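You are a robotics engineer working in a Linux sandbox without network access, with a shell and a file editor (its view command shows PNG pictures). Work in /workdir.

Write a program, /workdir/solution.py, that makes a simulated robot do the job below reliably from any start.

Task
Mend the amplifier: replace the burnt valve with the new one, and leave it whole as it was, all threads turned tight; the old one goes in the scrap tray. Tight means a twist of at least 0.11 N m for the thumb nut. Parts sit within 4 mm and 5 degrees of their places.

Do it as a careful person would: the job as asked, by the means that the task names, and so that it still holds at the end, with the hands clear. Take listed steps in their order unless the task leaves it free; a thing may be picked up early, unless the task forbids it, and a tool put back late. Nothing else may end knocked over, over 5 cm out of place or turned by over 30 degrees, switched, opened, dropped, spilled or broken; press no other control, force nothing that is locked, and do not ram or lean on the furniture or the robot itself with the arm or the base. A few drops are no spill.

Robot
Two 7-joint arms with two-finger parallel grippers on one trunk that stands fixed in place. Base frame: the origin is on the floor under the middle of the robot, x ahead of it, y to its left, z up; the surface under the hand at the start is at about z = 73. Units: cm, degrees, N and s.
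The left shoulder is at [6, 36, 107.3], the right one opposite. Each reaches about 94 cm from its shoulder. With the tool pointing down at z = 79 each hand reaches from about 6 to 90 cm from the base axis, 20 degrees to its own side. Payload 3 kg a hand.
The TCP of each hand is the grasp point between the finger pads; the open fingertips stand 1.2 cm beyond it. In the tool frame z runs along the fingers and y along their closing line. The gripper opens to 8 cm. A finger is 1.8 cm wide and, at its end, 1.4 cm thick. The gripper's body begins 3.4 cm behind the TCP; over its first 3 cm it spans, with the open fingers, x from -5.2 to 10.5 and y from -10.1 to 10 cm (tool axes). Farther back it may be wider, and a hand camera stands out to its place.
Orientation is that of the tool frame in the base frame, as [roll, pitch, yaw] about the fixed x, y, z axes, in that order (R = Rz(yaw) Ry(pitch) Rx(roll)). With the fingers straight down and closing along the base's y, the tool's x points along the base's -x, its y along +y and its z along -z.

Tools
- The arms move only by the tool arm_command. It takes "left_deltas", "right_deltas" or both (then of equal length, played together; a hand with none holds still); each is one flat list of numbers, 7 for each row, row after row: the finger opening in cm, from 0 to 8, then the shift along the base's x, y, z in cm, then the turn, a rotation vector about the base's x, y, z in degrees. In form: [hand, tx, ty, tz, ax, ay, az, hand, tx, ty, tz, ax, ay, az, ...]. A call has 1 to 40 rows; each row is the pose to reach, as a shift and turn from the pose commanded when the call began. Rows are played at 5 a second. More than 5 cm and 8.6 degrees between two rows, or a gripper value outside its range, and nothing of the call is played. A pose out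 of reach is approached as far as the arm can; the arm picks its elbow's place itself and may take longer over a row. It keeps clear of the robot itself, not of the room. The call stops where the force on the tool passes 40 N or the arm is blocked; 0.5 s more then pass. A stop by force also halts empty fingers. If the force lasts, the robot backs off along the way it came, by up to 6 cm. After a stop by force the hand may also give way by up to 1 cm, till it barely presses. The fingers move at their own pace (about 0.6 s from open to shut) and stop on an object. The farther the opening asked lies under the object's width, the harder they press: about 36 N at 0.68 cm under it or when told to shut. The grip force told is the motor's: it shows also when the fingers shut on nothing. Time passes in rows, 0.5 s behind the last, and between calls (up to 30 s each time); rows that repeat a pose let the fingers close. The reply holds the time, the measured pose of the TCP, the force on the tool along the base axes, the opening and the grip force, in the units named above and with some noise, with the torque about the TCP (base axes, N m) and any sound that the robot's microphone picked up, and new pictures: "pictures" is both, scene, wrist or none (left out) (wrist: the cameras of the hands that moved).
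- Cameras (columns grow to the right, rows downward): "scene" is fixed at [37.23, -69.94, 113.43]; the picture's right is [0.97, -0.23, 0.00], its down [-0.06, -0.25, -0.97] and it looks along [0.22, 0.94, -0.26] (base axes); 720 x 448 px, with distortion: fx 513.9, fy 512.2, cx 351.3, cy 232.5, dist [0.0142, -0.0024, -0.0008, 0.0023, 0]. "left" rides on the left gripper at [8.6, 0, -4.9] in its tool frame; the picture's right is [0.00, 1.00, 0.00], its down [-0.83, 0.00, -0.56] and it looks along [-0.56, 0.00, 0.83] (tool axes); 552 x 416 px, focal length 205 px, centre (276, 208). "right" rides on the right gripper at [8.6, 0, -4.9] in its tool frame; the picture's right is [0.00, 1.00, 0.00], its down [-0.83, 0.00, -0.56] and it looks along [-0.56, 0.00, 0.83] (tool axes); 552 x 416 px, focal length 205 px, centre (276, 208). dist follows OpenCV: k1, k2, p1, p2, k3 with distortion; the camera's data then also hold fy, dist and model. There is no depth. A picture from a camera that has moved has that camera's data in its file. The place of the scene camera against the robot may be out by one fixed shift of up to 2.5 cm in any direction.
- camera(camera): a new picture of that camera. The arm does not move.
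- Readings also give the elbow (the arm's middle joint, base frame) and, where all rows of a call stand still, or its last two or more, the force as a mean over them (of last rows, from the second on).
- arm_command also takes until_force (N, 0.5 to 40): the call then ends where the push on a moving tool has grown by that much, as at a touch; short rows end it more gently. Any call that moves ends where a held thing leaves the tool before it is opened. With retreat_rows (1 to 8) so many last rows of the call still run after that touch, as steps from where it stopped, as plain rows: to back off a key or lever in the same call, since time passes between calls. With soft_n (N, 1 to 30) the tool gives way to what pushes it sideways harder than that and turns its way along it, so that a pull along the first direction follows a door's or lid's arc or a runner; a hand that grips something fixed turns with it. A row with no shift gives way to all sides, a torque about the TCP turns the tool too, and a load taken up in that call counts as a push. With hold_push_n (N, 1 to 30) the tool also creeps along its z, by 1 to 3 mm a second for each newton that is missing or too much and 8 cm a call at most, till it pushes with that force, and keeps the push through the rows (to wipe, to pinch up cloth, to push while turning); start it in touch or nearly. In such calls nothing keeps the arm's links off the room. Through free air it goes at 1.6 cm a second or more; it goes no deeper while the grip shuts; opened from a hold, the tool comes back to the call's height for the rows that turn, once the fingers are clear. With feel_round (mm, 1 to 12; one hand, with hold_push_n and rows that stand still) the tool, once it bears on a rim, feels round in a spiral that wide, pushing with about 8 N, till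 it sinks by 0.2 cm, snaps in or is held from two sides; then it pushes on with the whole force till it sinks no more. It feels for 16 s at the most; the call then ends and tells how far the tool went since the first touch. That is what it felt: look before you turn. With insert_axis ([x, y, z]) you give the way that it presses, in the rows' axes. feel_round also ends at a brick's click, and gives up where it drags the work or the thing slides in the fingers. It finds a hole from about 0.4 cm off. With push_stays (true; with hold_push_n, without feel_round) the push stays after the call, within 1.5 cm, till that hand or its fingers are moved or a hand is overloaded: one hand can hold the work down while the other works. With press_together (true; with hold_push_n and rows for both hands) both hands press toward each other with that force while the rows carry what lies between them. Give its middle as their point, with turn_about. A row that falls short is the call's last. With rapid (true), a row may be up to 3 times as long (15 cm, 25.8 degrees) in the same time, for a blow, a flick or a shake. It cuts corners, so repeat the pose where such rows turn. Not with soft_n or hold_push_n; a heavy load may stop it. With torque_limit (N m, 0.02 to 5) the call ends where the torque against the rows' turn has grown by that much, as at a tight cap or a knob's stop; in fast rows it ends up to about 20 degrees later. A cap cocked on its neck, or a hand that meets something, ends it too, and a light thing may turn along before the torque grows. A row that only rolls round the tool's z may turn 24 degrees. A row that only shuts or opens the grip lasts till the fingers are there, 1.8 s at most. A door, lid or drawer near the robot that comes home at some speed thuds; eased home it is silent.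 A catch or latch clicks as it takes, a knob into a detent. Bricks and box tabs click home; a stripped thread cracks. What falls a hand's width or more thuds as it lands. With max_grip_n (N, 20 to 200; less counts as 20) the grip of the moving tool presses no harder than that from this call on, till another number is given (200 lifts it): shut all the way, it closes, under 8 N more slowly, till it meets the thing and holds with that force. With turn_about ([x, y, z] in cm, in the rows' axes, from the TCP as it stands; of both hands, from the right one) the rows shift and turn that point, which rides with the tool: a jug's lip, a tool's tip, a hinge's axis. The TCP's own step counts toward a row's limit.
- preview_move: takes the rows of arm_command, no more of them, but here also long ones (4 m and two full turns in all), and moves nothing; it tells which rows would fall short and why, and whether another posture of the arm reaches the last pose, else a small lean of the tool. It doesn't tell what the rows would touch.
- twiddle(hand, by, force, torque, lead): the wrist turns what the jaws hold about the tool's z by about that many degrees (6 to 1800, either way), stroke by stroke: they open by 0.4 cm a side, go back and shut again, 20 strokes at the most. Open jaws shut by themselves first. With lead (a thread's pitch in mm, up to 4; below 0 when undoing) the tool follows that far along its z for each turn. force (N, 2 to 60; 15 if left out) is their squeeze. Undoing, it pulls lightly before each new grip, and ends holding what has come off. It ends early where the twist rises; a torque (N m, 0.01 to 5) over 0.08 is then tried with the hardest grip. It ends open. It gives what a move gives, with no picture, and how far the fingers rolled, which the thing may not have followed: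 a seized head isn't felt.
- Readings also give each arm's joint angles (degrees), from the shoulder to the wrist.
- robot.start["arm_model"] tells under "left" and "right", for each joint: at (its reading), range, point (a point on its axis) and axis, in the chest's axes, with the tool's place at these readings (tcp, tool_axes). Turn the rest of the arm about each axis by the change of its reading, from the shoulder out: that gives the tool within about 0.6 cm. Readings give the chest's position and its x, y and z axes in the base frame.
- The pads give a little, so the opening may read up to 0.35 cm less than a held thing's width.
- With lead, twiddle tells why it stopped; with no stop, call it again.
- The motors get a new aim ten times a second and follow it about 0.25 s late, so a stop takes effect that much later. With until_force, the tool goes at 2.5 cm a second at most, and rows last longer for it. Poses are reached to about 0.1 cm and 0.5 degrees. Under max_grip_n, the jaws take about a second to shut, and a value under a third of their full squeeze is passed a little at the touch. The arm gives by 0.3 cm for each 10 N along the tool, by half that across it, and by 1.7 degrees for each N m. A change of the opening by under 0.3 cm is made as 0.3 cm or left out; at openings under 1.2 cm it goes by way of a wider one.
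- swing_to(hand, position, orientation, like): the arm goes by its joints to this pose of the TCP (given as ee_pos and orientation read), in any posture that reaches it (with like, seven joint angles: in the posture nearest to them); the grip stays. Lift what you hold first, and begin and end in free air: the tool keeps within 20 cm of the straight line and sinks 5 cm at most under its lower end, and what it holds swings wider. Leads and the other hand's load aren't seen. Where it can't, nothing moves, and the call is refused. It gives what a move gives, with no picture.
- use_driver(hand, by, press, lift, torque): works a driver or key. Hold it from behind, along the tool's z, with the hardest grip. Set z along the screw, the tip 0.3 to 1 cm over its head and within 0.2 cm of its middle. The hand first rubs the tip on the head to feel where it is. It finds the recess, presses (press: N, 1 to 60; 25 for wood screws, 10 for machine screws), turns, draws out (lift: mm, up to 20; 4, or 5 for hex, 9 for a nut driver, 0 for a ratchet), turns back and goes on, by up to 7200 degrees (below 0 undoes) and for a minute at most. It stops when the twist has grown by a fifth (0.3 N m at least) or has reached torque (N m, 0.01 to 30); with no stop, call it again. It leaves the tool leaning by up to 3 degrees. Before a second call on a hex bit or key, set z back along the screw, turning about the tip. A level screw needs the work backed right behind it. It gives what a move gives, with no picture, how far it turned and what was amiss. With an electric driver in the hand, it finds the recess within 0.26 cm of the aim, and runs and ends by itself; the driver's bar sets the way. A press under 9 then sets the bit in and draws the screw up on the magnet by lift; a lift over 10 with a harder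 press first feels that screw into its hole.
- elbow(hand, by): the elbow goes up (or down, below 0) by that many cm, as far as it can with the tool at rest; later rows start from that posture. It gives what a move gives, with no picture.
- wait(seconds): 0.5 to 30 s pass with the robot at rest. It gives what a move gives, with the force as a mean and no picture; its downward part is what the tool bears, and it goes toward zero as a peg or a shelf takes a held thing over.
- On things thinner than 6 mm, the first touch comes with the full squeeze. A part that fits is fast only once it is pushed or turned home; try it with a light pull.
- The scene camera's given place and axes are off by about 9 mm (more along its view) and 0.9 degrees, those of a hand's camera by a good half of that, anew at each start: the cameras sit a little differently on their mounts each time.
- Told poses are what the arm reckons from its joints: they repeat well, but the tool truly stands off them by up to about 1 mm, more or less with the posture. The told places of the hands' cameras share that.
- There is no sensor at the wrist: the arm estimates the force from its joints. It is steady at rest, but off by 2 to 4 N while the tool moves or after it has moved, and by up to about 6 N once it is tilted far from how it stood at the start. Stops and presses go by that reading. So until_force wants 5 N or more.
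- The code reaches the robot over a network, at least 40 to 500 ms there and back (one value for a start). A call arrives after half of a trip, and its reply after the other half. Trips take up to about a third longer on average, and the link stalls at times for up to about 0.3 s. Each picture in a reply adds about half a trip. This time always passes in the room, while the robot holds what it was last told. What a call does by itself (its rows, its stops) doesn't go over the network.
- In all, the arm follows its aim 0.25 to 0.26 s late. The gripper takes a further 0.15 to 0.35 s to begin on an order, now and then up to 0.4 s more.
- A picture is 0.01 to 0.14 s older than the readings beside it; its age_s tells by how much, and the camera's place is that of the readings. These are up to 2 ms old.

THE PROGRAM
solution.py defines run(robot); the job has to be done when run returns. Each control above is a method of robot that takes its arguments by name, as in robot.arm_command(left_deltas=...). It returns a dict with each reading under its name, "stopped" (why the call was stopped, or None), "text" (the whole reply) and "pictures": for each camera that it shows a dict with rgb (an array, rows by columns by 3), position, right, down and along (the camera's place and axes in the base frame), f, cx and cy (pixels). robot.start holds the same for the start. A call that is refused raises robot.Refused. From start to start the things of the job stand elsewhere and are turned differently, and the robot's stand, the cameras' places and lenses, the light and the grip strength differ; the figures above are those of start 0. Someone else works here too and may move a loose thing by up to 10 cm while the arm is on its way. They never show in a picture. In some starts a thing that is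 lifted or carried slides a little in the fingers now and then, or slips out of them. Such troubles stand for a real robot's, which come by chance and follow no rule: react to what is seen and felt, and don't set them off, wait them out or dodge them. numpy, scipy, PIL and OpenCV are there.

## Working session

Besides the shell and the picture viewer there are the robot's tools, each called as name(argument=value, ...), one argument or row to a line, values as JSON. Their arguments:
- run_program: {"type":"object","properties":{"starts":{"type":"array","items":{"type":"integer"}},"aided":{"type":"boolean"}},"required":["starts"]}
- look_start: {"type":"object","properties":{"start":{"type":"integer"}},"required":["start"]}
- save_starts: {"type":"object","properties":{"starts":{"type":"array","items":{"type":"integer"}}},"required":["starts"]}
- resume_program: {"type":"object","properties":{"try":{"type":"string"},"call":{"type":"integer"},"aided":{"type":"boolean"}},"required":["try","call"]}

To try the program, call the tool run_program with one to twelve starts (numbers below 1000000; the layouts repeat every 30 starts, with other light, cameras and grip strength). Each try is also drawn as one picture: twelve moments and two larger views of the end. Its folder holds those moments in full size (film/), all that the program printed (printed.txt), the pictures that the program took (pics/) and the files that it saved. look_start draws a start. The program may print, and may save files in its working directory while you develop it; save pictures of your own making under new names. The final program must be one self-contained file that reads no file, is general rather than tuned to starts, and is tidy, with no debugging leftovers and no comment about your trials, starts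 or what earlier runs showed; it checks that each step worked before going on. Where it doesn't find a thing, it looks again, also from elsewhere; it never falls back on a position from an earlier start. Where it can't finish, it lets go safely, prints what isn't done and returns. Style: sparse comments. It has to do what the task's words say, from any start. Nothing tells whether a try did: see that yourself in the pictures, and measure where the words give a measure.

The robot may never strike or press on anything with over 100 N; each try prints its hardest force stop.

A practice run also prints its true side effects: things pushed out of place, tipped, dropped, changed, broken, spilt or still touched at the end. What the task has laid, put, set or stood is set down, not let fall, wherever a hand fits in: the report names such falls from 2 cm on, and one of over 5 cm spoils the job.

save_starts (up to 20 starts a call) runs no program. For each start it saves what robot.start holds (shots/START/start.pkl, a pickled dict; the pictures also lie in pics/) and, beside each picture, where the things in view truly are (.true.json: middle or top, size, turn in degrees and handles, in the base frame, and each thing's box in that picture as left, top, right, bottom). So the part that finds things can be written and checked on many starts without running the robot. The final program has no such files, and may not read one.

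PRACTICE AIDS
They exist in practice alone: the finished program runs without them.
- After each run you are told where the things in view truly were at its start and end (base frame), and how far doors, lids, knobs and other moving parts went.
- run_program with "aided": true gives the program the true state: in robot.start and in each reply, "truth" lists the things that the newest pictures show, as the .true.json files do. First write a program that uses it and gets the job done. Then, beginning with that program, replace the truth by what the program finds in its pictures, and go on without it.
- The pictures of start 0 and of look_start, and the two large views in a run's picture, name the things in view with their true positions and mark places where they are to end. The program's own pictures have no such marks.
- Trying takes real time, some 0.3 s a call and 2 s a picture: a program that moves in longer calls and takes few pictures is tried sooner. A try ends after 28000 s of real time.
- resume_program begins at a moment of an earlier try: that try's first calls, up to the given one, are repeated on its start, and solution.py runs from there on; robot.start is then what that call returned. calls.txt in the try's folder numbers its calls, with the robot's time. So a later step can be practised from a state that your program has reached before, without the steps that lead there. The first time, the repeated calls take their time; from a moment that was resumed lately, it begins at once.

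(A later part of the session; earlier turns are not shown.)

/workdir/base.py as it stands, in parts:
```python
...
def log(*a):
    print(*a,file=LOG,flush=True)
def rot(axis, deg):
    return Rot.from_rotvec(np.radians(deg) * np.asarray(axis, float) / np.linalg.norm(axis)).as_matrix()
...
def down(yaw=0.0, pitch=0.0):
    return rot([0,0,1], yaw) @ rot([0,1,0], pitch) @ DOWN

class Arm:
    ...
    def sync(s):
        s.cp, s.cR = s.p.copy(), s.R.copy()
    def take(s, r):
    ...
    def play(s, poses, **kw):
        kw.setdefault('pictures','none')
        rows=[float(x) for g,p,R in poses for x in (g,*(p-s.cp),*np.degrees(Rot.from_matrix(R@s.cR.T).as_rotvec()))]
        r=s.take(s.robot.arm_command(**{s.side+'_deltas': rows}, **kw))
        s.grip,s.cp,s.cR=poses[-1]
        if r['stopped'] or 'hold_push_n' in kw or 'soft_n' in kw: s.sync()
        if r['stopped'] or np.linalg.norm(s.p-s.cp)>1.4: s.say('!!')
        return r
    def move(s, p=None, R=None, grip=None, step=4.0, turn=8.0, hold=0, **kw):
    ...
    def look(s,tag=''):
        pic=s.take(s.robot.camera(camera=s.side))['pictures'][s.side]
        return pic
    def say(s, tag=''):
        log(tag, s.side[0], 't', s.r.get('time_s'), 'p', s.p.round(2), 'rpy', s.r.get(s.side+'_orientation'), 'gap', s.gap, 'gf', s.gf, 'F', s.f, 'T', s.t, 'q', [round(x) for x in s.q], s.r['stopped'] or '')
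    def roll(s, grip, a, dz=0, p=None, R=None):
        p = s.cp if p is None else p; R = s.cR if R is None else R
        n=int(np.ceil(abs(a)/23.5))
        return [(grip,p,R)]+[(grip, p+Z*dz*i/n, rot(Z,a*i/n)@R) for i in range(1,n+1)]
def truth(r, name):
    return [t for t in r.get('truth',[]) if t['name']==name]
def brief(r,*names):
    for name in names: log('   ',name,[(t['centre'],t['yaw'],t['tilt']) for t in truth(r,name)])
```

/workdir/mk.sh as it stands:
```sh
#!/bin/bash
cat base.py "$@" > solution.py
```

View /workdir/v/m.png

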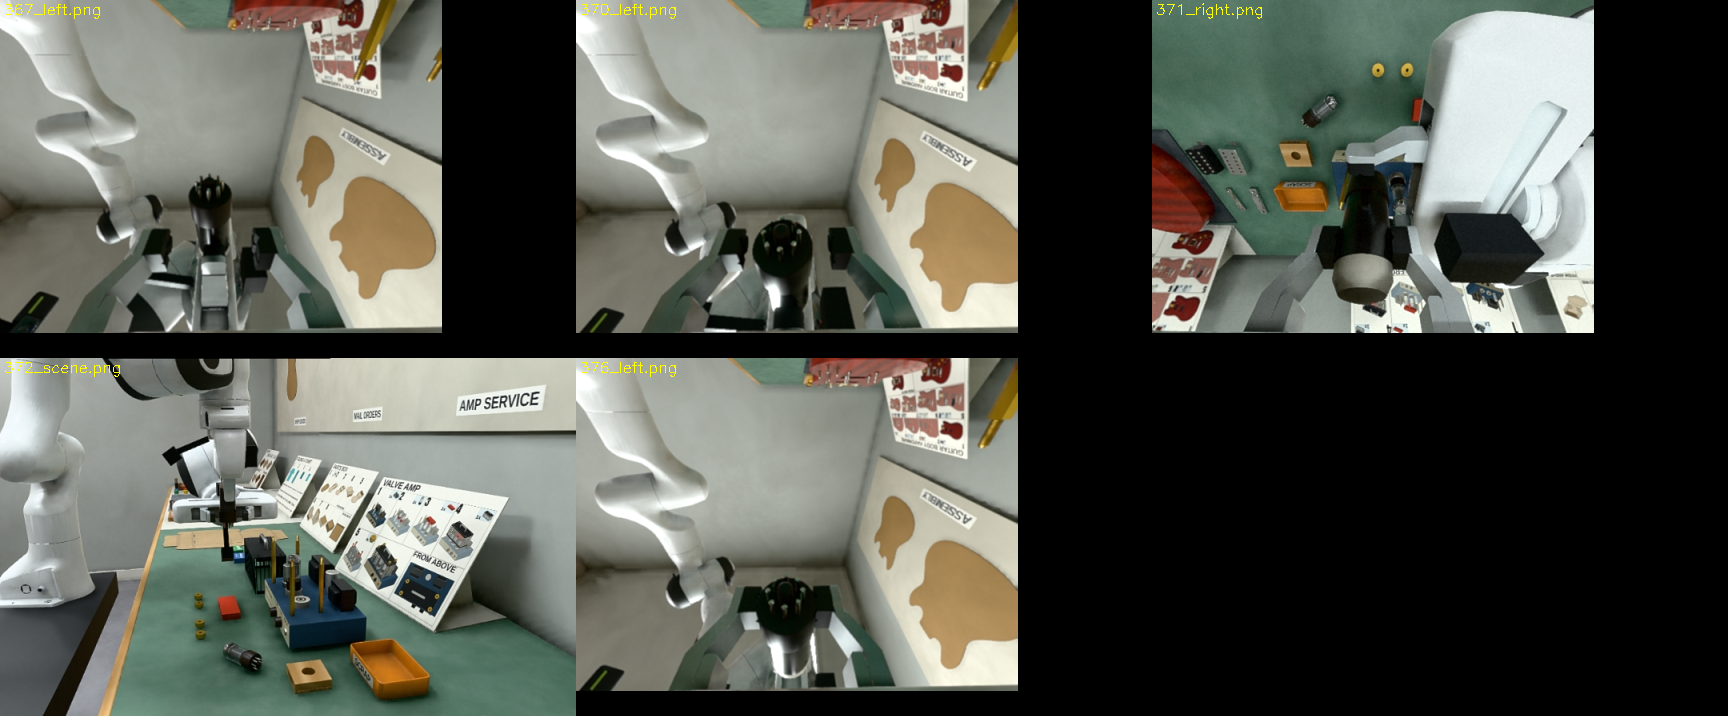

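```bash
cd /workdir
cat > e7.py <<'E'
def snd(r): return [l for l in r['text'].split('\n') if 'heard' in l] or ''
def tq(robot,A,n=6):
    T=[]
    for i in range(n): A.take(robot.wait(seconds=0.5)); T.append(A.t[2])
    return np.mean(T).round(2),np.std(T).round(2)
def run(robot):
    R = Arm(robot,'right'); L = Arm(robot,'left'); A=R
    c=np.array(truth(robot.start,'valve cage')[0]['centre']); c[2]=0
    nv=[t for t in truth(robot.start,'valve') if t['tilt']>10][0]['yaw']
    case={46:0,129:1,176:2,-3:3,107:4,120:5}[int(nv)]; log('case',case)
    L.move([42,50,110])
    n=c+[-2.8,-8.8,0]
    A.move(n+[0,0,98], down(-45), grip=3.0); A.move(n+[0,0,90.3], step=1.5,hold=1)
    S=270; dz=0.08*S/360
    for i in range(9):
        rows=A.roll(1.2,S,dz); rows+=[rows[-1]]
        if i<8:
            rows+=A.roll(2.8,-S,0,*rows[-1][1:]); rows+=[rows[-1]]
        r=A.play(rows); log(i,snd(r))
    A.move(A.cp+[0,0,2],step=0.3,until_force=8); A.say(); A.look(); brief(A.r,'thumb nut')
    off=[(0,0),(0.1,0),(0,0.15),(-0.2,0),(0,-0.25),(0.3,0)][case]
    o=n+[*off,0]
    A.move(o+[0,0,91.8],step=0.5,hold=1); out=[]
    for i in range(10):
        r=A.move(A.cp-[0,0,0.15],step=0.2,hold=1); out.append('%.2f:%.0f%s'%(A.p[2],A.f[2],snd(r)))
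        if A.f[2]>6: break
    log(' '.join(out)); A.say(); A.look(); brief(A.r,'thumb nut')
    if A.p[2]>91.0:
        r=A.play([(A.grip,A.cp,A.cR)]*3,hold_push_n=8,feel_round=4); log(r['text'][-330:]); A.say(); A.look(); brief(A.r,'thumb nut')
    A.move([n[0],n[1],A.p[2]-0.1],grip=1.2) if case<2 else A.move(A.p-[0,0,0.1],grip=1.2)
    for i in range(7):
        rows=A.roll(1.2,-S,-dz); rows+=[rows[-1]]
        r=A.play(rows); A.say(str(snd(r)))
        rows=A.roll(2.8,S,0); rows+=[rows[-1]]
        A.play(rows)
        if i in(0,1,6): A.look(); log([(t['foot_top_z'],t['yaw'],t['tilt']) for t in truth(A.r,'thumb nut') if abs(t['centre'][0]-n[0])+abs(t['centre'][1]-n[1])<2])
    for i in range(3):
        r=A.take(robot.twiddle(hand='right', by=900, lead=0.8, torque=[0.15,0.2,0.25,0.3,0.4,0.6][case], force=15)); A.sync(); A.say(); log(r['text'][r['text'].find('fingers rolled'):].replace('\n','; '))
        A.look(); log([(t['foot_top_z'],t['yaw'],t['tilt']) for t in truth(A.r,'thumb nut') if abs(t['centre'][0]-n[0])+abs(t['centre'][1]-n[1])<2])
        if r['stopped']: break
    A.move([n[0],n[1],90.3],down(90),grip=2.8); A.move(grip=0)
    log('t0',tq(robot,A))
    for i in range(10):
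        r=A.move(R=rot(Z,-[1,1,1,1,2,2,4,8,16,32][i])@A.cR,hold=1); s=snd(r); t=tq(robot,A,4); A.look()
        log(i,A.r['right_orientation'][2],t,s,[(t['yaw']) for t in truth(A.r,'thumb nut') if abs(t['centre'][0]-n[0])+abs(t['centre'][1]-n[1])<2])
E
./mk.sh e7.py
```

```text
(no output)
```

run_program(
  starts=[0,2,3,4,5,8],
  aided=true,
)

```text
start 0: the program crashed; ended at 176 s after 59 calls; force stops 0; side effects: va nut2 is still touched; picture: runs/013_start0/film.png
truly, at the start (base frame, cm): valve cage middle [58.6, 9.0, 85.5], turned -90.0 degrees; valve middle [58.6, 10.2, 83.3], turned -90.0 degrees; valve middle [45.6, -5.2, 74.5], turned 46.0 degrees; thumb nut middle [55.8, 17.8, 89.5], turned -90.0 degrees; thumb nut middle [61.4, 17.8, 89.5], turned -90.0 degrees; thumb nut middle [55.8, 0.2, 89.5], turned -90.0 degrees; thumb nut middle [61.4, 0.2, 89.5], turned -90.0 degrees; burnt valve middle [58.6, 4.4, 83.3], turned -90.0 degrees; scrap top [68.3, -14.0, 73.4], turned -90.0 degrees; scrap tray middle [68.3, -14.0, 74.6], turned -90.0 degrees; valve holder middle [55.3, -12.5, 73.9], turned -90.0 degrees; tailpiece middle [71.3, -28.0, 73.7], turned -93.0 degrees; covered pickup middle [56.8, -27.3, 74.2], turned -94.0 degrees; valve amp middle [61.1, 9.0, 81.4], turned -90.0 degrees; guitar bridge middle [70.8, -34.5, 73.6], turned -86.0 degrees; open-coil pickup middle [56.8, -34.5, 74.2], turned -87.0 degrees
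truly, at the end (base frame, cm): valve cage middle [58.6, 9.0, 85.5], turned -90.0 degrees; valve middle [58.6, 10.2, 83.3], turned -90.0 degrees; valve middle [45.6, -5.2, 74.5], turned 46.0 degrees; thumb nut middle [55.8, 17.8, 89.5], turned -90.0 degrees; thumb nut middle [61.4, 17.8, 89.5], turned -90.0 degrees; thumb nut middle [55.8, 0.2, 89.5], turned 158.0 degrees; thumb nut middle [61.4, 0.2, 89.5], turned -90.0 degrees; burnt valve middle [58.6, 4.4, 83.3], turned -90.0 degrees; scrap top [68.3, -14.0, 73.4], turned -90.0 degrees; valve amp middle [61.1, 9.0, 81.4], turned -90.0 degrees; valve holder middle [55.3, -12.5, 73.9], turned -90.0 degrees; scrap tray middle [68.3, -14.0, 74.6], turned -90.0 degrees; covered pickup middle [56.8, -27.3, 74.2], turned -94.0 degrees; tailpiece middle [71.3, -28.0, 73.7], turned -93.0 degrees; saddle box middle [52.1, 55.0, 73.8], turned -94.0 degrees; open-coil pickup middle [56.8, -34.5, 74.2], turned -87.0 degrees
Traceback (most recent call last):
  File "solution.py", line 118, in run
    log(i,A.r['right_orientation'][2],t,s,[(t['yaw']) for t in truth(A.r,'thumb nut') if abs(t['centre'][0]-n[0])+abs(t['centre'][1]-n[1])<2])
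          ~~~^^^^^^^^^^^^^^^^^^^^^
KeyError: 'right_orientation'

start 2: the program crashed; ended at 177 s after 59 calls; force stops 0; side effects: va nut2 is still touched; picture: runs/013_start2/film.png
truly, at the start (base frame, cm): valve cage middle [58.6, 9.0, 85.5], turned -90.0 degrees; valve middle [58.6, 10.2, 83.3], turned -90.0 degrees; valve middle [44.1, -7.9, 74.5], turned 129.0 degrees; thumb nut middle [55.8, 17.8, 89.5], turned -90.0 degrees; thumb nut middle [61.4, 17.8, 89.5], turned -90.0 degrees; thumb nut middle [55.8, 0.2, 89.5], turned -90.0 degrees; thumb nut middle [61.4, 0.2, 89.5], turned -90.0 degrees; burnt valve middle [58.6, 4.4, 83.3], turned -90.0 degrees; scrap top [68.3, -14.0, 73.4], turned -90.0 degrees; valve amp middle [61.2, 9.0, 81.4], turned -90.0 degrees; covered pickup middle [56.8, -27.3, 74.2], turned -94.0 degrees
truly, at the end (base frame, cm): valve cage middle [58.6, 9.0, 85.5], turned -90.0 degrees; valve middle [58.6, 10.2, 83.3], turned -90.0 degrees; valve middle [44.1, -7.9, 74.5], turned 129.0 degrees; thumb nut middle [55.8, 17.8, 89.5], turned -90.0 degrees; thumb nut middle [61.4, 17.8, 89.5], turned -90.0 degrees; thumb nut middle [55.8, 0.2, 89.5], turned 171.0 degrees; thumb nut middle [61.4, 0.2, 89.5], turned -90.0 degrees; burnt valve middle [58.6, 4.4, 83.3], turned -90.0 degrees; valve amp middle [61.1, 9.0, 81.4], turned -90.0 degrees; valve holder middle [55.3, -12.5, 73.9], turned -90.0 degrees; scrap tray middle [68.3, -14.0, 74.6], turned -90.0 degrees; covered pickup middle [56.8, -27.3, 74.2], turned -94.0 degrees; tailpiece middle [71.3, -28.0, 73.7], turned -93.0 degrees; saddle box middle [52.1, 55.0, 73.8], turned -94.0 degrees; leaflet middle [88.2, 19.3, 86.3], turned -91.0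 degrees; open-coil pickup middle [56.8, -34.5, 74.2], turned -87.0 degrees
truly, parts that move: brown parts box right side turns from 90 (shut) to 0 (open) degrees: 0 at the start, 0 to 0 on the way, 0 at the end; brown parts box right front ear turns from 90 (shut) to 0 (open) degrees: -0 at the start, -0 to -0 on the way, -0 at the end
Traceback (most recent call last):
  File "solution.py", line 118, in run
    log(i,A.r['right_orientation'][2],t,s,[(t['yaw']) for t in truth(A.r,'thumb nut') if abs(t['centre'][0]-n[0])+abs(t['centre'][1]-n[1])<2])
          ~~~^^^^^^^^^^^^^^^^^^^^^
KeyError: 'right_orientation'

start 3: the program crashed; ended at 340 s after 62 calls; force stops 0; side effects: va nut2 is still touched; picture: runs/013_start3/film.png
truly, at the start (base frame, cm): valve cage middle [58.6, 9.0, 85.5], turned -90.0 degrees; valve middle [58.6, 10.2, 83.3], turned -90.0 degrees; valve middle [38.2, -0.2, 74.5], turned 176.0 degrees; thumb nut middle [55.8, 17.8, 89.5], turned -90.0 degrees; thumb nut middle [61.4, 17.8, 89.5], turned -90.0 degrees; thumb nut middle [55.8, 0.2, 89.5], turned -90.0 degrees; thumb nut middle [61.4, 0.2, 89.5], turned -90.0 degrees; burnt valve middle [58.6, 4.4, 83.3], turned -90.0 degrees; scrap top [68.3, -14.0, 73.4], turned -90.0 degrees; covered pickup middle [56.8, -27.3, 74.2], turned -94.0 degrees; valve holder middle [55.3, -12.5, 73.9], turned -90.0 degrees; scrap tray middle [68.3, -14.0, 74.6], turned -90.0 degrees; open-coil pickup middle [56.8, -34.5, 74.2], turned -87.0 degrees; tailpiece middle [71.3, -28.0, 73.7], turned -93.0 degrees; valve amp middle [61.1, 9.0, 81.4], turned -90.0 degrees; guitar bridge middle [70.8, -34.5, 73.6], turned -86.0 degrees
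truly, at the end (base frame, cm): valve cage middle [58.6, 9.0, 85.5], turned -90.0 degrees; valve middle [58.6, 10.2, 83.3], turned -90.0 degrees; valve middle [38.2, -0.2, 74.5], turned 176.0 degrees; thumb nut middle [55.8, 17.8, 89.5], turned -90.0 degrees; thumb nut middle [61.4, 17.8, 89.5], turned -90.0 degrees; thumb nut middle [55.8, 0.2, 89.5], turned 150.0 degrees; thumb nut middle [61.4, 0.2, 89.5], turned -90.0 degrees; burnt valve middle [58.6, 4.4, 83.3], turned -90.0 degrees; scrap top [68.3, -14.0, 73.4], turned -90.0 degrees; valve amp middle [61.1, 9.0, 81.4], turned -90.0 degrees; valve holder middle [55.3, -12.5, 73.9], turned -90.0 degrees; scrap tray middle [68.3, -14.0, 74.6], turned -90.0 degrees; covered pickup middle [56.8, -27.3, 74.2], turned -94.0 degrees; leaflet middle [90.0, 2.3, 86.3], turned -84.0 degrees; tailpiece middle [71.3, -28.0, 73.7], turned -93.0 degrees; saddle box middle [52.1, 55.0, 73.8], turned -94.0 degrees
Traceback (most recent call last):
  File "solution.py", line 118, in run
    log(i,A.r['right_orientation'][2],t,s,[(t['yaw']) for t in truth(A.r,'thumb nut') if abs(t['centre'][0]-n[0])+abs(t['centre'][1]-n[1])<2])
          ~~~^^^^^^^^^^^^^^^^^^^^^
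KeyError: 'right_orientation'

start 4: the program crashed; ended at 345 s after 62 calls; force stops 0; side effects: va nut2 is still touched; picture: runs/013_start4/film.png
truly, at the start (base frame, cm): valve cage middle [58.6, 9.0, 85.5], turned -90.0 degrees; valve middle [58.6, 10.2, 83.3], turned -90.0 degrees; valve middle [38.7, -13.5, 74.6], turned -3.0 degrees; thumb nut middle [55.8, 17.8, 89.5], turned -90.0 degrees; thumb nut middle [61.4, 17.8, 89.5], turned -90.0 degrees; thumb nut middle [55.8, 0.2, 89.5], turned -90.0 degrees; thumb nut middle [61.4, 0.2, 89.5], turned -90.0 degrees; burnt valve middle [58.6, 4.4, 83.3], turned -90.0 degrees; scrap top [68.3, -14.0, 73.4], turned -90.0 degrees; valve holder middle [55.3, -12.5, 73.9], turned -90.0 degrees; covered pickup middle [56.8, -27.3, 74.2], turned -94.0 degrees; scrap tray middle [68.3, -14.0, 74.6], turned -90.0 degrees; tailpiece middle [71.3, -28.0, 73.7], turned -93.0 degrees; open-coil pickup middle [56.8, -34.5, 74.2], turned -87.0 degrees; guitar bridge middle [70.8, -34.5, 73.6], turned -86.0 degrees
truly, at the end (base frame, cm): valve cage middle [58.6, 9.0, 85.5], turned -90.0 degrees; valve middle [38.7, -13.5, 74.6], turned -3.0 degrees; thumb nut middle [55.8, 17.8, 89.5], turned -90.0 degrees; thumb nut middle [61.4, 17.8, 89.5], turned -90.0 degrees; thumb nut middle [55.8, 0.2, 89.5], turned 169.0 degrees; thumb nut middle [61.4, 0.2, 89.5], turned -90.0 degrees; burnt valve middle [58.6, 4.4, 83.3], turned -90.0 degrees; valve amp middle [61.1, 9.0, 81.4], turned -90.0 degrees; valve holder middle [55.3, -12.5, 73.9], turned -90.0 degrees; scrap tray middle [68.3, -14.0, 74.6], turned -90.0 degrees; covered pickup middle [56.8, -27.3, 74.2], turned -94.0 degrees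; leaflet middle [89.8, -1.1, 86.3], turned -97.0 degrees; tailpiece middle [71.3, -28.0, 73.7], turned -93.0 degrees; saddle box middle [52.1, 55.0, 73.8], turned -94.0 degrees; open-coil pickup middle [56.8, -34.5, 74.2], turned -87.0 degrees; pick tin middle [52.3, 64.5, 73.8], turned -85.0 degrees
Traceback (most recent call last):
  File "solution.py", line 118, in run
    log(i,A.r['right_orientation'][2],t,s,[(t['yaw']) for t in truth(A.r,'thumb nut') if abs(t['centre'][0]-n[0])+abs(t['centre'][1]-n[1])<2])
          ~~~^^^^^^^^^^^^^^^^^^^^^
KeyError: 'right_orientation'

start 5: the program crashed; ended at 183 s after 58 calls; force stops 0; side effects: va nut2 is still touched; picture: runs/013_start5/film.png
truly, at the start (base frame, cm): valve cage middle [58.6, 9.0, 85.5], turned -90.0 degrees; valve middle [58.6, 10.2, 83.3], turned -90.0 degrees; valve middle [47.3, -0.7, 74.5], turned 107.0 degrees; thumb nut middle [55.8, 17.8, 89.5], turned -90.0 degrees; thumb nut middle [61.4, 17.8, 89.5], turned -90.0 degrees; thumb nut middle [55.8, 0.2, 89.5], turned -90.0 degrees; thumb nut middle [61.4, 0.2, 89.5], turned -90.0 degrees; burnt valve middle [58.6, 4.4, 83.3], turned -90.0 degrees; scrap top [68.3, -14.0, 73.4], turned -90.0 degrees; covered pickup middle [56.8, -27.3, 74.2], turned -94.0 degrees; valve holder middle [55.3, -12.5, 73.9], turned -90.0 degrees; open-coil pickup middle [56.8, -34.5, 74.2], turned -87.0 degrees; scrap tray middle [68.3, -14.0, 74.6], turned -90.0 degrees; tailpiece middle [71.3, -28.0, 73.7], turned -93.0 degrees; guitar bridge middle [70.8, -34.5, 73.6], turned -86.0 degrees; valve amp middle [61.1, 9.0, 81.4], turned -90.0 degrees
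truly, at the end (base frame, cm): valve cage middle [58.6, 9.0, 85.5], turned -90.0 degrees; valve middle [58.6, 10.2, 83.3], turned -90.0 degrees; valve middle [47.3, -0.7, 74.5], turned 107.0 degrees; thumb nut middle [55.8, 17.8, 89.5], turned -90.0 degrees; thumb nut middle [61.4, 17.8, 89.5], turned -90.0 degrees; thumb nut middle [55.8, 0.2, 89.5], turned 160.0 degrees; thumb nut middle [61.4, 0.2, 89.5], turned -90.0 degrees; burnt valve middle [58.6, 4.4, 83.3], turned -90.0 degrees; scrap top [68.3, -14.0, 73.4], turned -90.0 degrees; valve amp middle [61.1, 9.0, 81.4], turned -90.0 degrees; valve holder middle [55.3, -12.5, 73.9], turned -90.0 degrees; scrap tray middle [68.3, -14.0, 74.6], turned -90.0 degrees; covered pickup middle [56.8, -27.3, 74.2], turned -94.0 degrees; tailpiece middle [71.3, -28.0, 73.7], turned -93.0 degrees; saddle box middle [52.1, 55.0, 73.8], turned -94.0 degrees; leaflet middle [91.0, 16.6, 86.3], turned -90.0 degrees
Traceback (most recent call last):
  File "solution.py", line 118, in run
    log(i,A.r['right_orientation'][2],t,s,[(t['yaw']) for t in truth(A.r,'thumb nut') if abs(t['centre'][0]-n[0])+abs(t['centre'][1]-n[1])<2])
          ~~~^^^^^^^^^^^^^^^^^^^^^
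KeyError: 'right_orientation'

start 8: the program crashed; ended at 202 s after 58 calls; force stops 0; side effects: va nut2 is still touched; picture: runs/013_start8/film.png
truly, at the start (base frame, cm): valve cage middle [58.6, 4.0, 85.5], turned -90.0 degrees; valve middle [58.6, 5.2, 83.3], turned -90.0 degrees; valve middle [45.0, -7.4, 74.5], turned 120.0 degrees; thumb nut middle [55.8, 12.8, 89.5], turned -90.0 degrees; thumb nut middle [61.4, 12.8, 89.5], turned -90.0 degrees; thumb nut middle [55.8, -4.8, 89.5], turned -90.0 degrees; thumb nut middle [61.4, -4.8, 89.5], turned -90.0 degrees; burnt valve middle [58.6, -0.6, 83.3], turned -90.0 degrees; scrap top [68.3, -19.0, 73.4], turned -90.0 degrees; valve holder middle [55.3, -17.5, 73.9], turned -90.0 degrees; covered pickup middle [56.8, -32.3, 74.2], turned -94.0 degrees; open-coil pickup middle [56.8, -39.5, 74.2], turned -87.0 degrees; scrap tray middle [68.3, -19.0, 74.6], turned -90.0 degrees; valve amp middle [61.2, 4.0, 81.4], turned -90.0 degrees; tailpiece middle [71.3, -33.0, 73.7], turned -93.0 degrees; guitar bridge middle [70.8, -39.5, 73.6], turned -86.0 degrees
truly, at the end (base frame, cm): valve cage middle [58.6, 4.0, 85.5], turned -90.0 degrees; valve middle [45.0, -7.4, 74.5], turned 120.0 degrees; thumb nut middle [55.8, 12.8, 89.5], turned -90.0 degrees; thumb nut middle [61.4, 12.8, 89.5], turned -90.0 degrees; thumb nut middle [55.8, -4.8, 89.5], turned 157.0 degrees; thumb nut middle [61.4, -4.8, 89.5], turned -90.0 degrees; burnt valve middle [58.6, -0.6, 83.3], turned -90.0 degrees; scrap top [68.3, -19.0, 73.4], turned -90.0 degrees; valve amp middle [61.1, 4.0, 81.4], turned -90.0 degrees; valve holder middle [55.3, -17.5, 73.9], turned -90.0 degrees; scrap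 tray middle [68.3, -19.0, 74.6], turned -90.0 degrees; covered pickup middle [56.8, -32.3, 74.2], turned -94.0 degrees; leaflet middle [88.3, -5.6, 86.3], turned -79.0 degrees; tailpiece middle [71.3, -33.0, 73.7], turned -93.0 degrees; saddle box middle [52.1, 50.0, 73.8], turned -94.0 degrees; open-coil pickup middle [56.8, -39.5, 74.2], turned -87.0 degrees
Traceback (most recent call last):
  File "solution.py", line 118, in run
    log(i,A.r['right_orientation'][2],t,s,[(t['yaw']) for t in truth(A.r,'thumb nut') if abs(t['centre'][0]-n[0])+abs(t['centre'][1]-n[1])<2])
          ~~~^^^^^^^^^^^^^^^^^^^^^
KeyError: 'right_orientation'
```

```bash
cd /workdir; for D in runs/013*; do cat $D/log.txt | grep -v '^[0-8] $' | sed 's/rpy.*gap/gap/; s/ q \[[^]]*\]//; s/    thumb nut.*(\(\[5[56]\.[0-9], -\?[0-9]\.[0-9], [0-9.]*\]\), \([-0-9.]*, [0-9]*\)).*/nut \1 \2/' | cut -c1-210; done | head -150
```

```text
case 0
 r t 67.4 p [55.76  0.2  92.83] gap 1.91 gf 36.4 F [-0.6  0.7 -0.5] T [-0.17 -0.32 -0.23] 
nut [55.8, 0.2, 92.0] 173.0, 0
91.67:0 91.52:1 91.34:1 91.22:1 91.09:0 90.92:0 90.82:2 90.82:5 90.82:7
 r t 77.5 p [55.77  0.18 90.82] gap 1.91 gf 36.2 F [-2.3  0.4  7.4] T [-0.35 -0.14 -0.12] 
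nut [55.8, 0.2, 90.0] 173.0, 0
 r t 81.7 p [55.82  0.18 90.77] gap 1.91 gf 36.3 F [0.2 0.8 3.4] T [-0.05  0.01 -0.25] 
[([89.3, 90.6], -97.0, 0)]
 r t 89.0 p [55.8   0.19 90.62] gap 1.84 gf 36.1 F [-2.   1.2  0.2] T [-0.21 -0.37 -0.36] 
[([89.3, 90.6], -8.0, 0)]
 r t 96.6 p [55.82  0.21 90.55] gap 1.91 gf 35.8 F [-1.3  1.   0. ] T [-0.01 -0.15 -0.24] 
 r t 104.1 p [55.78  0.21 90.48] gap 1.84 gf 36.2 F [1.6 1.8 0.8] T [-0.06 -0.03 -0.28] 
 r t 111.7 p [55.78  0.21 90.43] gap 1.91 gf 36.1 F [0.5 2.5 0.3] T [-0.29 -0.12 -0.09] 
 r t 119.0 p [55.76  0.22 90.38] gap 1.84 gf 35.6 F [0.5 1.3 0.4] T [-0.06  0.04 -0.38] 
 r t 126.5 p [55.76  0.2  90.35] gap 1.91 gf 35.9 F [-0.1  1.   0.9] T [-0.11 -0.01 -0.38] 
[([89.0, 90.3], 82.0, 0)]
 r t 159.6 p [55.73  0.21 90.3 ] gap 2.97 gf 0.1 F [-0.1  1.9 -0.3] T [-0.33  0.05 -0.38] the twist at the wrist rose to the torque asked for
fingers rolled: 322.0; strokes: 5; stopped: the twist at the wrist rose to the torque asked for
[([88.9, 90.2], 156.0, 0)]
t0 (np.float64(-0.35), np.float64(0.04))
case 1
 r t 68.2 p [55.79  0.18 92.83] gap 1.85 gf 36.6 F [-1.4  0.8 -0.6] T [-0.14 -0.3  -0.22] 
nut [55.7, 0.2, 92.1] -172.0, 0
91.65:-0 91.53:1 91.33:1 91.23:1 91.07:0 90.98:1 90.82:0 90.82:5 90.82:7
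 r t 79.2 p [55.83  0.2  90.82] gap 1.85 gf 36.0 F [-3.5 -0.7  7.2] T [-0.11 -0.14  0.07] 
nut [55.8, 0.2, 90.0] -172.0, 0
 r t 83.7 p [55.75  0.18 90.76] gap 1.85 gf 36.2 F [-0.7 -0.1  2.8] T [ 0.02 -0.1  -0.07] 
[([89.3, 90.6], -82.0, 0)]
 r t 91.7 p [55.77  0.15 90.67] gap 1.89 gf 35.9 F [-0.4  0.8  0.8] T [-0.12  0.03 -0.1 ] 
[([89.3, 90.6], 8.0, 0)]
 r t 99.6 p [55.74  0.18 90.6 ] gap 1.85 gf 35.9 F [-0.4 -1.7  1.7] T [ 0.17 -0.19 -0.03] 
 r t 107.3 p [55.73  0.15 90.54] gap 1.89 gf 35.7 F [-0.9  0.1  2.1] T [-0.05 -0.18 -0.12] 
 r t 115.0 p [55.76  0.15 90.44] gap 1.85 gf 36.1 F [-1.6  0.3  0.1] T [-0.11 -0.24 -0.2 ] 
 r t 122.4 p [55.76  0.17 90.38] gap 1.89 gf 36.2 F [0.4 0.1 1.3] T [ 0.01 -0.04 -0.16] 
 r t 130.3 p [55.76  0.16 90.34] gap 1.85 gf 35.9 F [-0.5  0.2  0. ] T [ 0.05 -0.05 -0.08] 
[([89.0, 90.3], 99.0, 0)]
 r t 161.2 p [55.76  0.19 90.21] gap 3.07 gf 0.0 F [-2.   0.6 -0.9] T [-0.08 -0.2  -0.06] the twist at the wrist rose to the torque asked for
fingers rolled: 295.0; strokes: 4; stopped: the twist at the wrist rose to the torque asked for
[([88.9, 90.2], 172.0, 0)]
t0 (np.float64(-0.13), np.float64(0.05))
case 2
 r t 66.9 p [55.77  0.2  92.8 ] gap 1.9 gf 34.8 F [ 0.2  1.7 -0.9] T [-0.11 -0.16  0.16] 
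nut [55.8, 0.2, 92.0] 173.0, 0
91.64:0 91.48:1 91.36:0 91.34:3 91.34:6 91.33:10
 r t 74.6 p [55.8   0.36 91.33] gap 1.9 gf 34.7 F [ 0.3 -1.5 10.1] T [-0.04  0.08  0.21] 
nut [55.8, 0.4, 90.5] 173.0, 0
!! r t 78.0 p [55.75  0.17 90.82] gap 1.9 gf 35.2 F [0.6 0.9 1.4] T [-0.14 -0.21  0.16] stopped in row 3 (right hand): it sank and bears again, or is held from two sides; the commanded pose is now the measured 
about the tool's z of: [310.0, -50.0]
the right tool went since the first touch: [-0.04, -0.21, -0.51]
chest position: [-0.01, -0.02, 107.3]
chest axes: [[1.0, 0.0, 0.0], [0.0, 1.0, 0.0], [0.0, 0.0, 1.0]]
stopped in row 3 (right hand): it sank and bears again, or is held from two sides; the commanded pose is now the measured one
 r t 78.0 p [55.75  0.17 90.82] gap 1.9 gf 35.2 F [0.6 0.9 1.4] T [-0.14 -0.21  0.16] stopped in row 3 (right hand): it sank and bears again, or is held from two sides; the commanded pose is now the measured on
nut [55.8, 0.2, 90.0] 174.0, 0
 r t 82.4 p [55.83  0.17 90.75] gap 1.9 gf 34.7 F [2.3 2.6 2. ] T [-0.03 -0.09  0.09] 
[([89.3, 90.6], -96.0, 0)]
 r t 90.5 p [55.81  0.2  90.59] gap 1.84 gf 34.8 F [2.3 3.8 0.6] T [-0.06 -0.13 -0.05] 
[([89.3, 90.6], -8.0, 0)]
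 r t 98.0 p [55.84  0.16 90.53] gap 1.9 gf 35.3 F [3.  0.5 0.8] T [-0.24  0.18  0.13] 
 r t 105.7 p [55.81  0.19 90.48] gap 1.84 gf 35.6 F [2.8 0.5 1.4] T [ 0.06 -0.08  0.13] 
 r t 113.1 p [55.81  0.18 90.41] gap 1.9 gf 35.1 F [ 3.6  1.  -0.1] T [-0.2  -0.08  0.26] 
 r t 120.5 p [55.81  0.19 90.35] gap 1.84 gf 34.9 F [2.5 3.8 0.1] T [-0.12 -0.03  0.17] 
 r t 128.0 p [55.81  0.18 90.32] gap 1.9 gf 34.7 F [0.7 1.1 0.4] T [-0.19 -0.06  0.04] 
[([89.0, 90.3], 81.0, 0)]
 r t 188.1 p [55.75  0.19 90.25] gap 2.96 gf 0.0 F [1.1 1.3 0.9] T [-0.15 -0.05  0.07] 
fingers rolled: 900.0; strokes: 6
[([88.9, 90.2], 154.0, 0)]
 r t 255.8 p [55.79  0.24 90.27] gap 2.96 gf 0.1 F [1.7 0.3 0. ] T [0.05 0.19 0.15] 
fingers rolled: 900.0; strokes: 7
[([88.9, 90.2], 152.0, 0)]
 r t 324.6 p [55.75  0.22 90.23] gap 2.98 gf 0.1 F [1.3 1.  0.3] T [0.   0.27 0.4 ] 
fingers rolled: 900.0; strokes: 7
[([88.9, 90.2], 150.0, 0)]
t0 (np.float64(0.2), np.float64(0.06))
case 3
 r t 68.9 p [55.77  0.18 92.86] gap 1.84 gf 39.8 F [ 0.9 -0.8 -1.6] T [0.19 0.06 0.  ] 
nut [55.7, 0.2, 92.1] -169.0, 0
91.66:-2 91.51:-2 91.37:-1 91.31:0 91.31:3 91.31:7
 r t 77.3 p [55.61  0.19 91.31] gap 1.84 gf 39.7 F [ 0.2 -2.2  7.4] T [0.08 0.09 0.09] 
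nut [55.6, 0.2, 90.5] -169.0, 0
!! r t 81.2 p [55.81  0.19 90.78] gap 1.84 gf 39.8 F [ 1.7 -0.3 -1.2] T [ 0.14 -0.02  0.11] stopped in row 3 (right hand): it sank and bears again, or is held from two sides; the commanded pose is now the measu
n about the tool's z of: [310.0, -50.0]
the right tool went since the first touch: [0.17, -0.02, -0.51]
chest position: [0.0, -0.02, 107.29]
chest axes: [[1.0, 0.0, 0.0], [0.0, 1.0, 0.0], [0.0, 0.0, 1.0]]
stopped in row 3 (right hand): it sank and bears again, or is held from two sides; the commanded pose is now the measured one
 r t 81.2 p [55.81  0.19 90.78] gap 1.84 gf 39.8 F [ 1.7 -0.3 -1.2] T [ 0.14 -0.02  0.11] stopped in row 3 (right hand): it sank and bears again, or is held from two sides; the commanded pose is now the measure
nut [55.8, 0.2, 90.0] -170.0, 0
 r t 85.8 p [55.82  0.17 90.72] gap 1.84 gf 40.4 F [1.6 0.4 0.8] T [0.01 0.26 0.07] 
[([89.3, 90.6], -80.0, 0)]
 r t 93.7 p [55.82  0.21 90.58] gap 1.91 gf 40.6 F [ 0.2  1.  -1.6] T [-0.11 -0.01  0.01] 
[([89.3, 90.6], 10.0, 0)]
 r t 101.8 p [55.82  0.18 90.5 ] gap 1.84 gf 39.9 F [ 0.3  1.  -0.7] T [ 0.02 -0.06 -0.07] 
 r t 109.4 p [55.8   0.2  90.48] gap 1.91 gf 40.2 F [ 0.8  1.3 -1. ] T [-0.12  0.16  0.02] 
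 r t 117.3 p [55.83  0.17 90.42] gap 1.84 gf 40.0 F [ 0.8  0.  -2.4] T [ 0.    0.06 -0.05] 
 r t 124.7 p [55.85  0.16 90.38] gap 1.91 gf 39.8 F [-0.3  3.  -1.4] T [-0.19 -0.02  0.07] 
 r t 132.5 p [55.78  0.23 90.26] gap 1.84 gf 40.1 F [-1.1  0.1 -2.7] T [ 0.14 -0.14 -0.1 ] 
[([89.0, 90.3], 99.0, 0)]
 r t 193.6 p [55.77  0.21 90.2 ] gap 3.13 gf 0.0 F [ 1.1  1.  -1.6] T [-0.09  0.06 -0.11] 
fingers rolled: 900.0; strokes: 6
[([88.9, 90.2], 173.0, 0)]
 r t 260.7 p [55.8   0.25 90.21] gap 3.13 gf 0.1 F [-0.2  2.2 -4.2] T [-0.2   0.01  0.04] 
fingers rolled: 900.0; strokes: 7
[([88.9, 90.2], 172.0, 0)]
 r t 328.2 p [55.72  0.16 90.21] gap 3.13 gf 0.0 F [ 0.2  2.  -2.4] T [-0.19  0.04 -0.01] 
fingers rolled: 900.0; strokes: 7
[([88.9, 90.2], 171.0, 0)]
t0 (np.float64(0.07), np.float64(0.03))
case 4
 r t 68.5 p [55.74  0.19 92.85] gap 1.85 gf 28.9 F [ 0.3  0.4 -1.8] T [0.14 0.11 0.05] 
nut [55.8, 0.2, 92.1] -177.0, 0
91.66:1 91.52:0 91.35:0 91.25:2 91.25:5 91.25:7
 r t 76.5 p [ 5.578e+01 -7.000e-02  9.125e+01] gap 1.85 gf 28.8 F [-0.5 -0.3  7.2] T [-0.1   0.19  0.18] 
nut [55.8, -0.1, 90.5] -176.0, 0
!! r t 81.8 p [55.74  0.18 90.75] gap 1.85 gf 29.0 F [-2.6 -2.1 -1. ] T [ 0.16 -0.23  0.04] stopped in row 3 (right hand): it sank and bears again, or is held from two sides; the commanded pose is now the measu
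rn about the tool's z of: [310.0, -50.0]
the right tool went since the first touch: [-0.04, 0.27, -0.52]
chest position: [0.01, -0.0, 107.3]
chest axes: [[1.0, 0.0, 0.0], [0.0, 1.0, 0.0], [0.0, 0.0, 1.0]]
stopped in row 3 (right hand): it sank and bears again, or is held from two sides; the commanded pose is now the measured one
 r t 81.8 p [55.74  0.18 90.75] gap 1.85 gf 29.0 F [-2.6 -2.1 -1. ] T [ 0.16 -0.23  0.04] stopped in row 3 (right hand): it sank and bears again, or is held from two sides; the commanded pose is now the measure
nut [55.8, 0.2, 90.0] -173.0, 0
 r t 86.3 p [55.82  0.19 90.66] gap 1.85 gf 29.1 F [ 1.5 -1.6  3.2] T [ 0.05  0.04 -0.07] 
[([89.3, 90.6], -82.0, 0)]
 r t 94.3 p [55.83  0.17 90.58] gap 1.91 gf 28.3 F [1.5 1.2 0.3] T [-0.05  0.1  -0.02] 
[([89.3, 90.6], 7.0, 0)]
 r t 102.3 p [55.8   0.21 90.53] gap 1.85 gf 29.6 F [-1.2  1.4  3.9] T [0.01 0.07 0.03] 
 r t 110.0 p [55.81  0.19 90.37] gap 1.95 gf 22.8 F [ 1.8  0.7 -0.8] T [-0.07  0.16 -0.09] 
 r t 117.7 p [55.77  0.23 90.32] gap 1.85 gf 28.8 F [ 1.3  1.8 -1. ] T [0.08 0.02 0.07] 
 r t 125.3 p [55.8   0.22 90.27] gap 1.95 gf 22.5 F [ 0.7  0.6 -1.6] T [-0.01  0.13 -0.01] 
 r t 133.0 p [55.79  0.21 90.18] gap 1.85 gf 28.6 F [-0.7 -2.   0.2] T [0.14 0.01 0.  ] 
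[([89.0, 90.3], 98.0, 0)]
 r t 166.5 p [55.74  0.23 90.17] gap 3.1 gf 0.0 F [-0.5 -2.1 -0.2] T [0.35 0.01 0.02] the twist at the wrist rose to the torque asked for
fingers rolled: 330.0; strokes: 4; stopped: the twist at the wrist rose to the torque asked for
[([88.9, 90.2], 159.0, 0)]
t0 (np.float64(0.05), np.float64(0.02))
case 5
 r t 70.3 p [55.78 -4.77 92.84] gap 1.84 gf 39.6 F [ 1.5 -0.3 -2.1] T [-0.03  0.17 -0.04] 
nut [55.8, -4.8, 92.1] -173.0, 0
91.67:0 91.51:0 91.35:0 91.29:2 91.29:5 91.29:10
 r t 80.3 p [56.1  -4.8  91.29] gap 1.84 gf 39.6 F [-0.9 -0.4 10.1] T [-0.16  0.23  0.09] 
nut [56.1, -4.8, 90.5] -173.0, 0
!! r t 85.1 p [55.81 -4.78 90.8 ] gap 1.84 gf 40.4 F [1.6 0.6 1.1] T [-0.18  0.16  0.15] stopped in row 3 (right hand): it sank and bears again, or is held from two sides; the commanded pose is now the measured
about the tool's z of: [310.0, -50.0]
the right tool went since the first touch: [-0.29, -0.01, -0.5]
chest position: [-0.01, -0.01, 107.31]
chest axes: [[1.0, 0.0, 0.0], [0.0, 1.0, 0.0], [0.0, 0.0, 1.0]]
stopped in row 3 (right hand): it sank and bears again, or is held from two sides; the commanded pose is now the measured one
 r t 85.1 p [55.81 -4.78 90.8 ] gap 1.84 gf 40.4 F [1.6 0.6 1.1] T [-0.18  0.16  0.15] stopped in row 3 (right hand): it sank and bears again, or is held from two sides; the commanded pose is now the measured o
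nut [55.8, -4.8, 90.0] -172.0, 0
```

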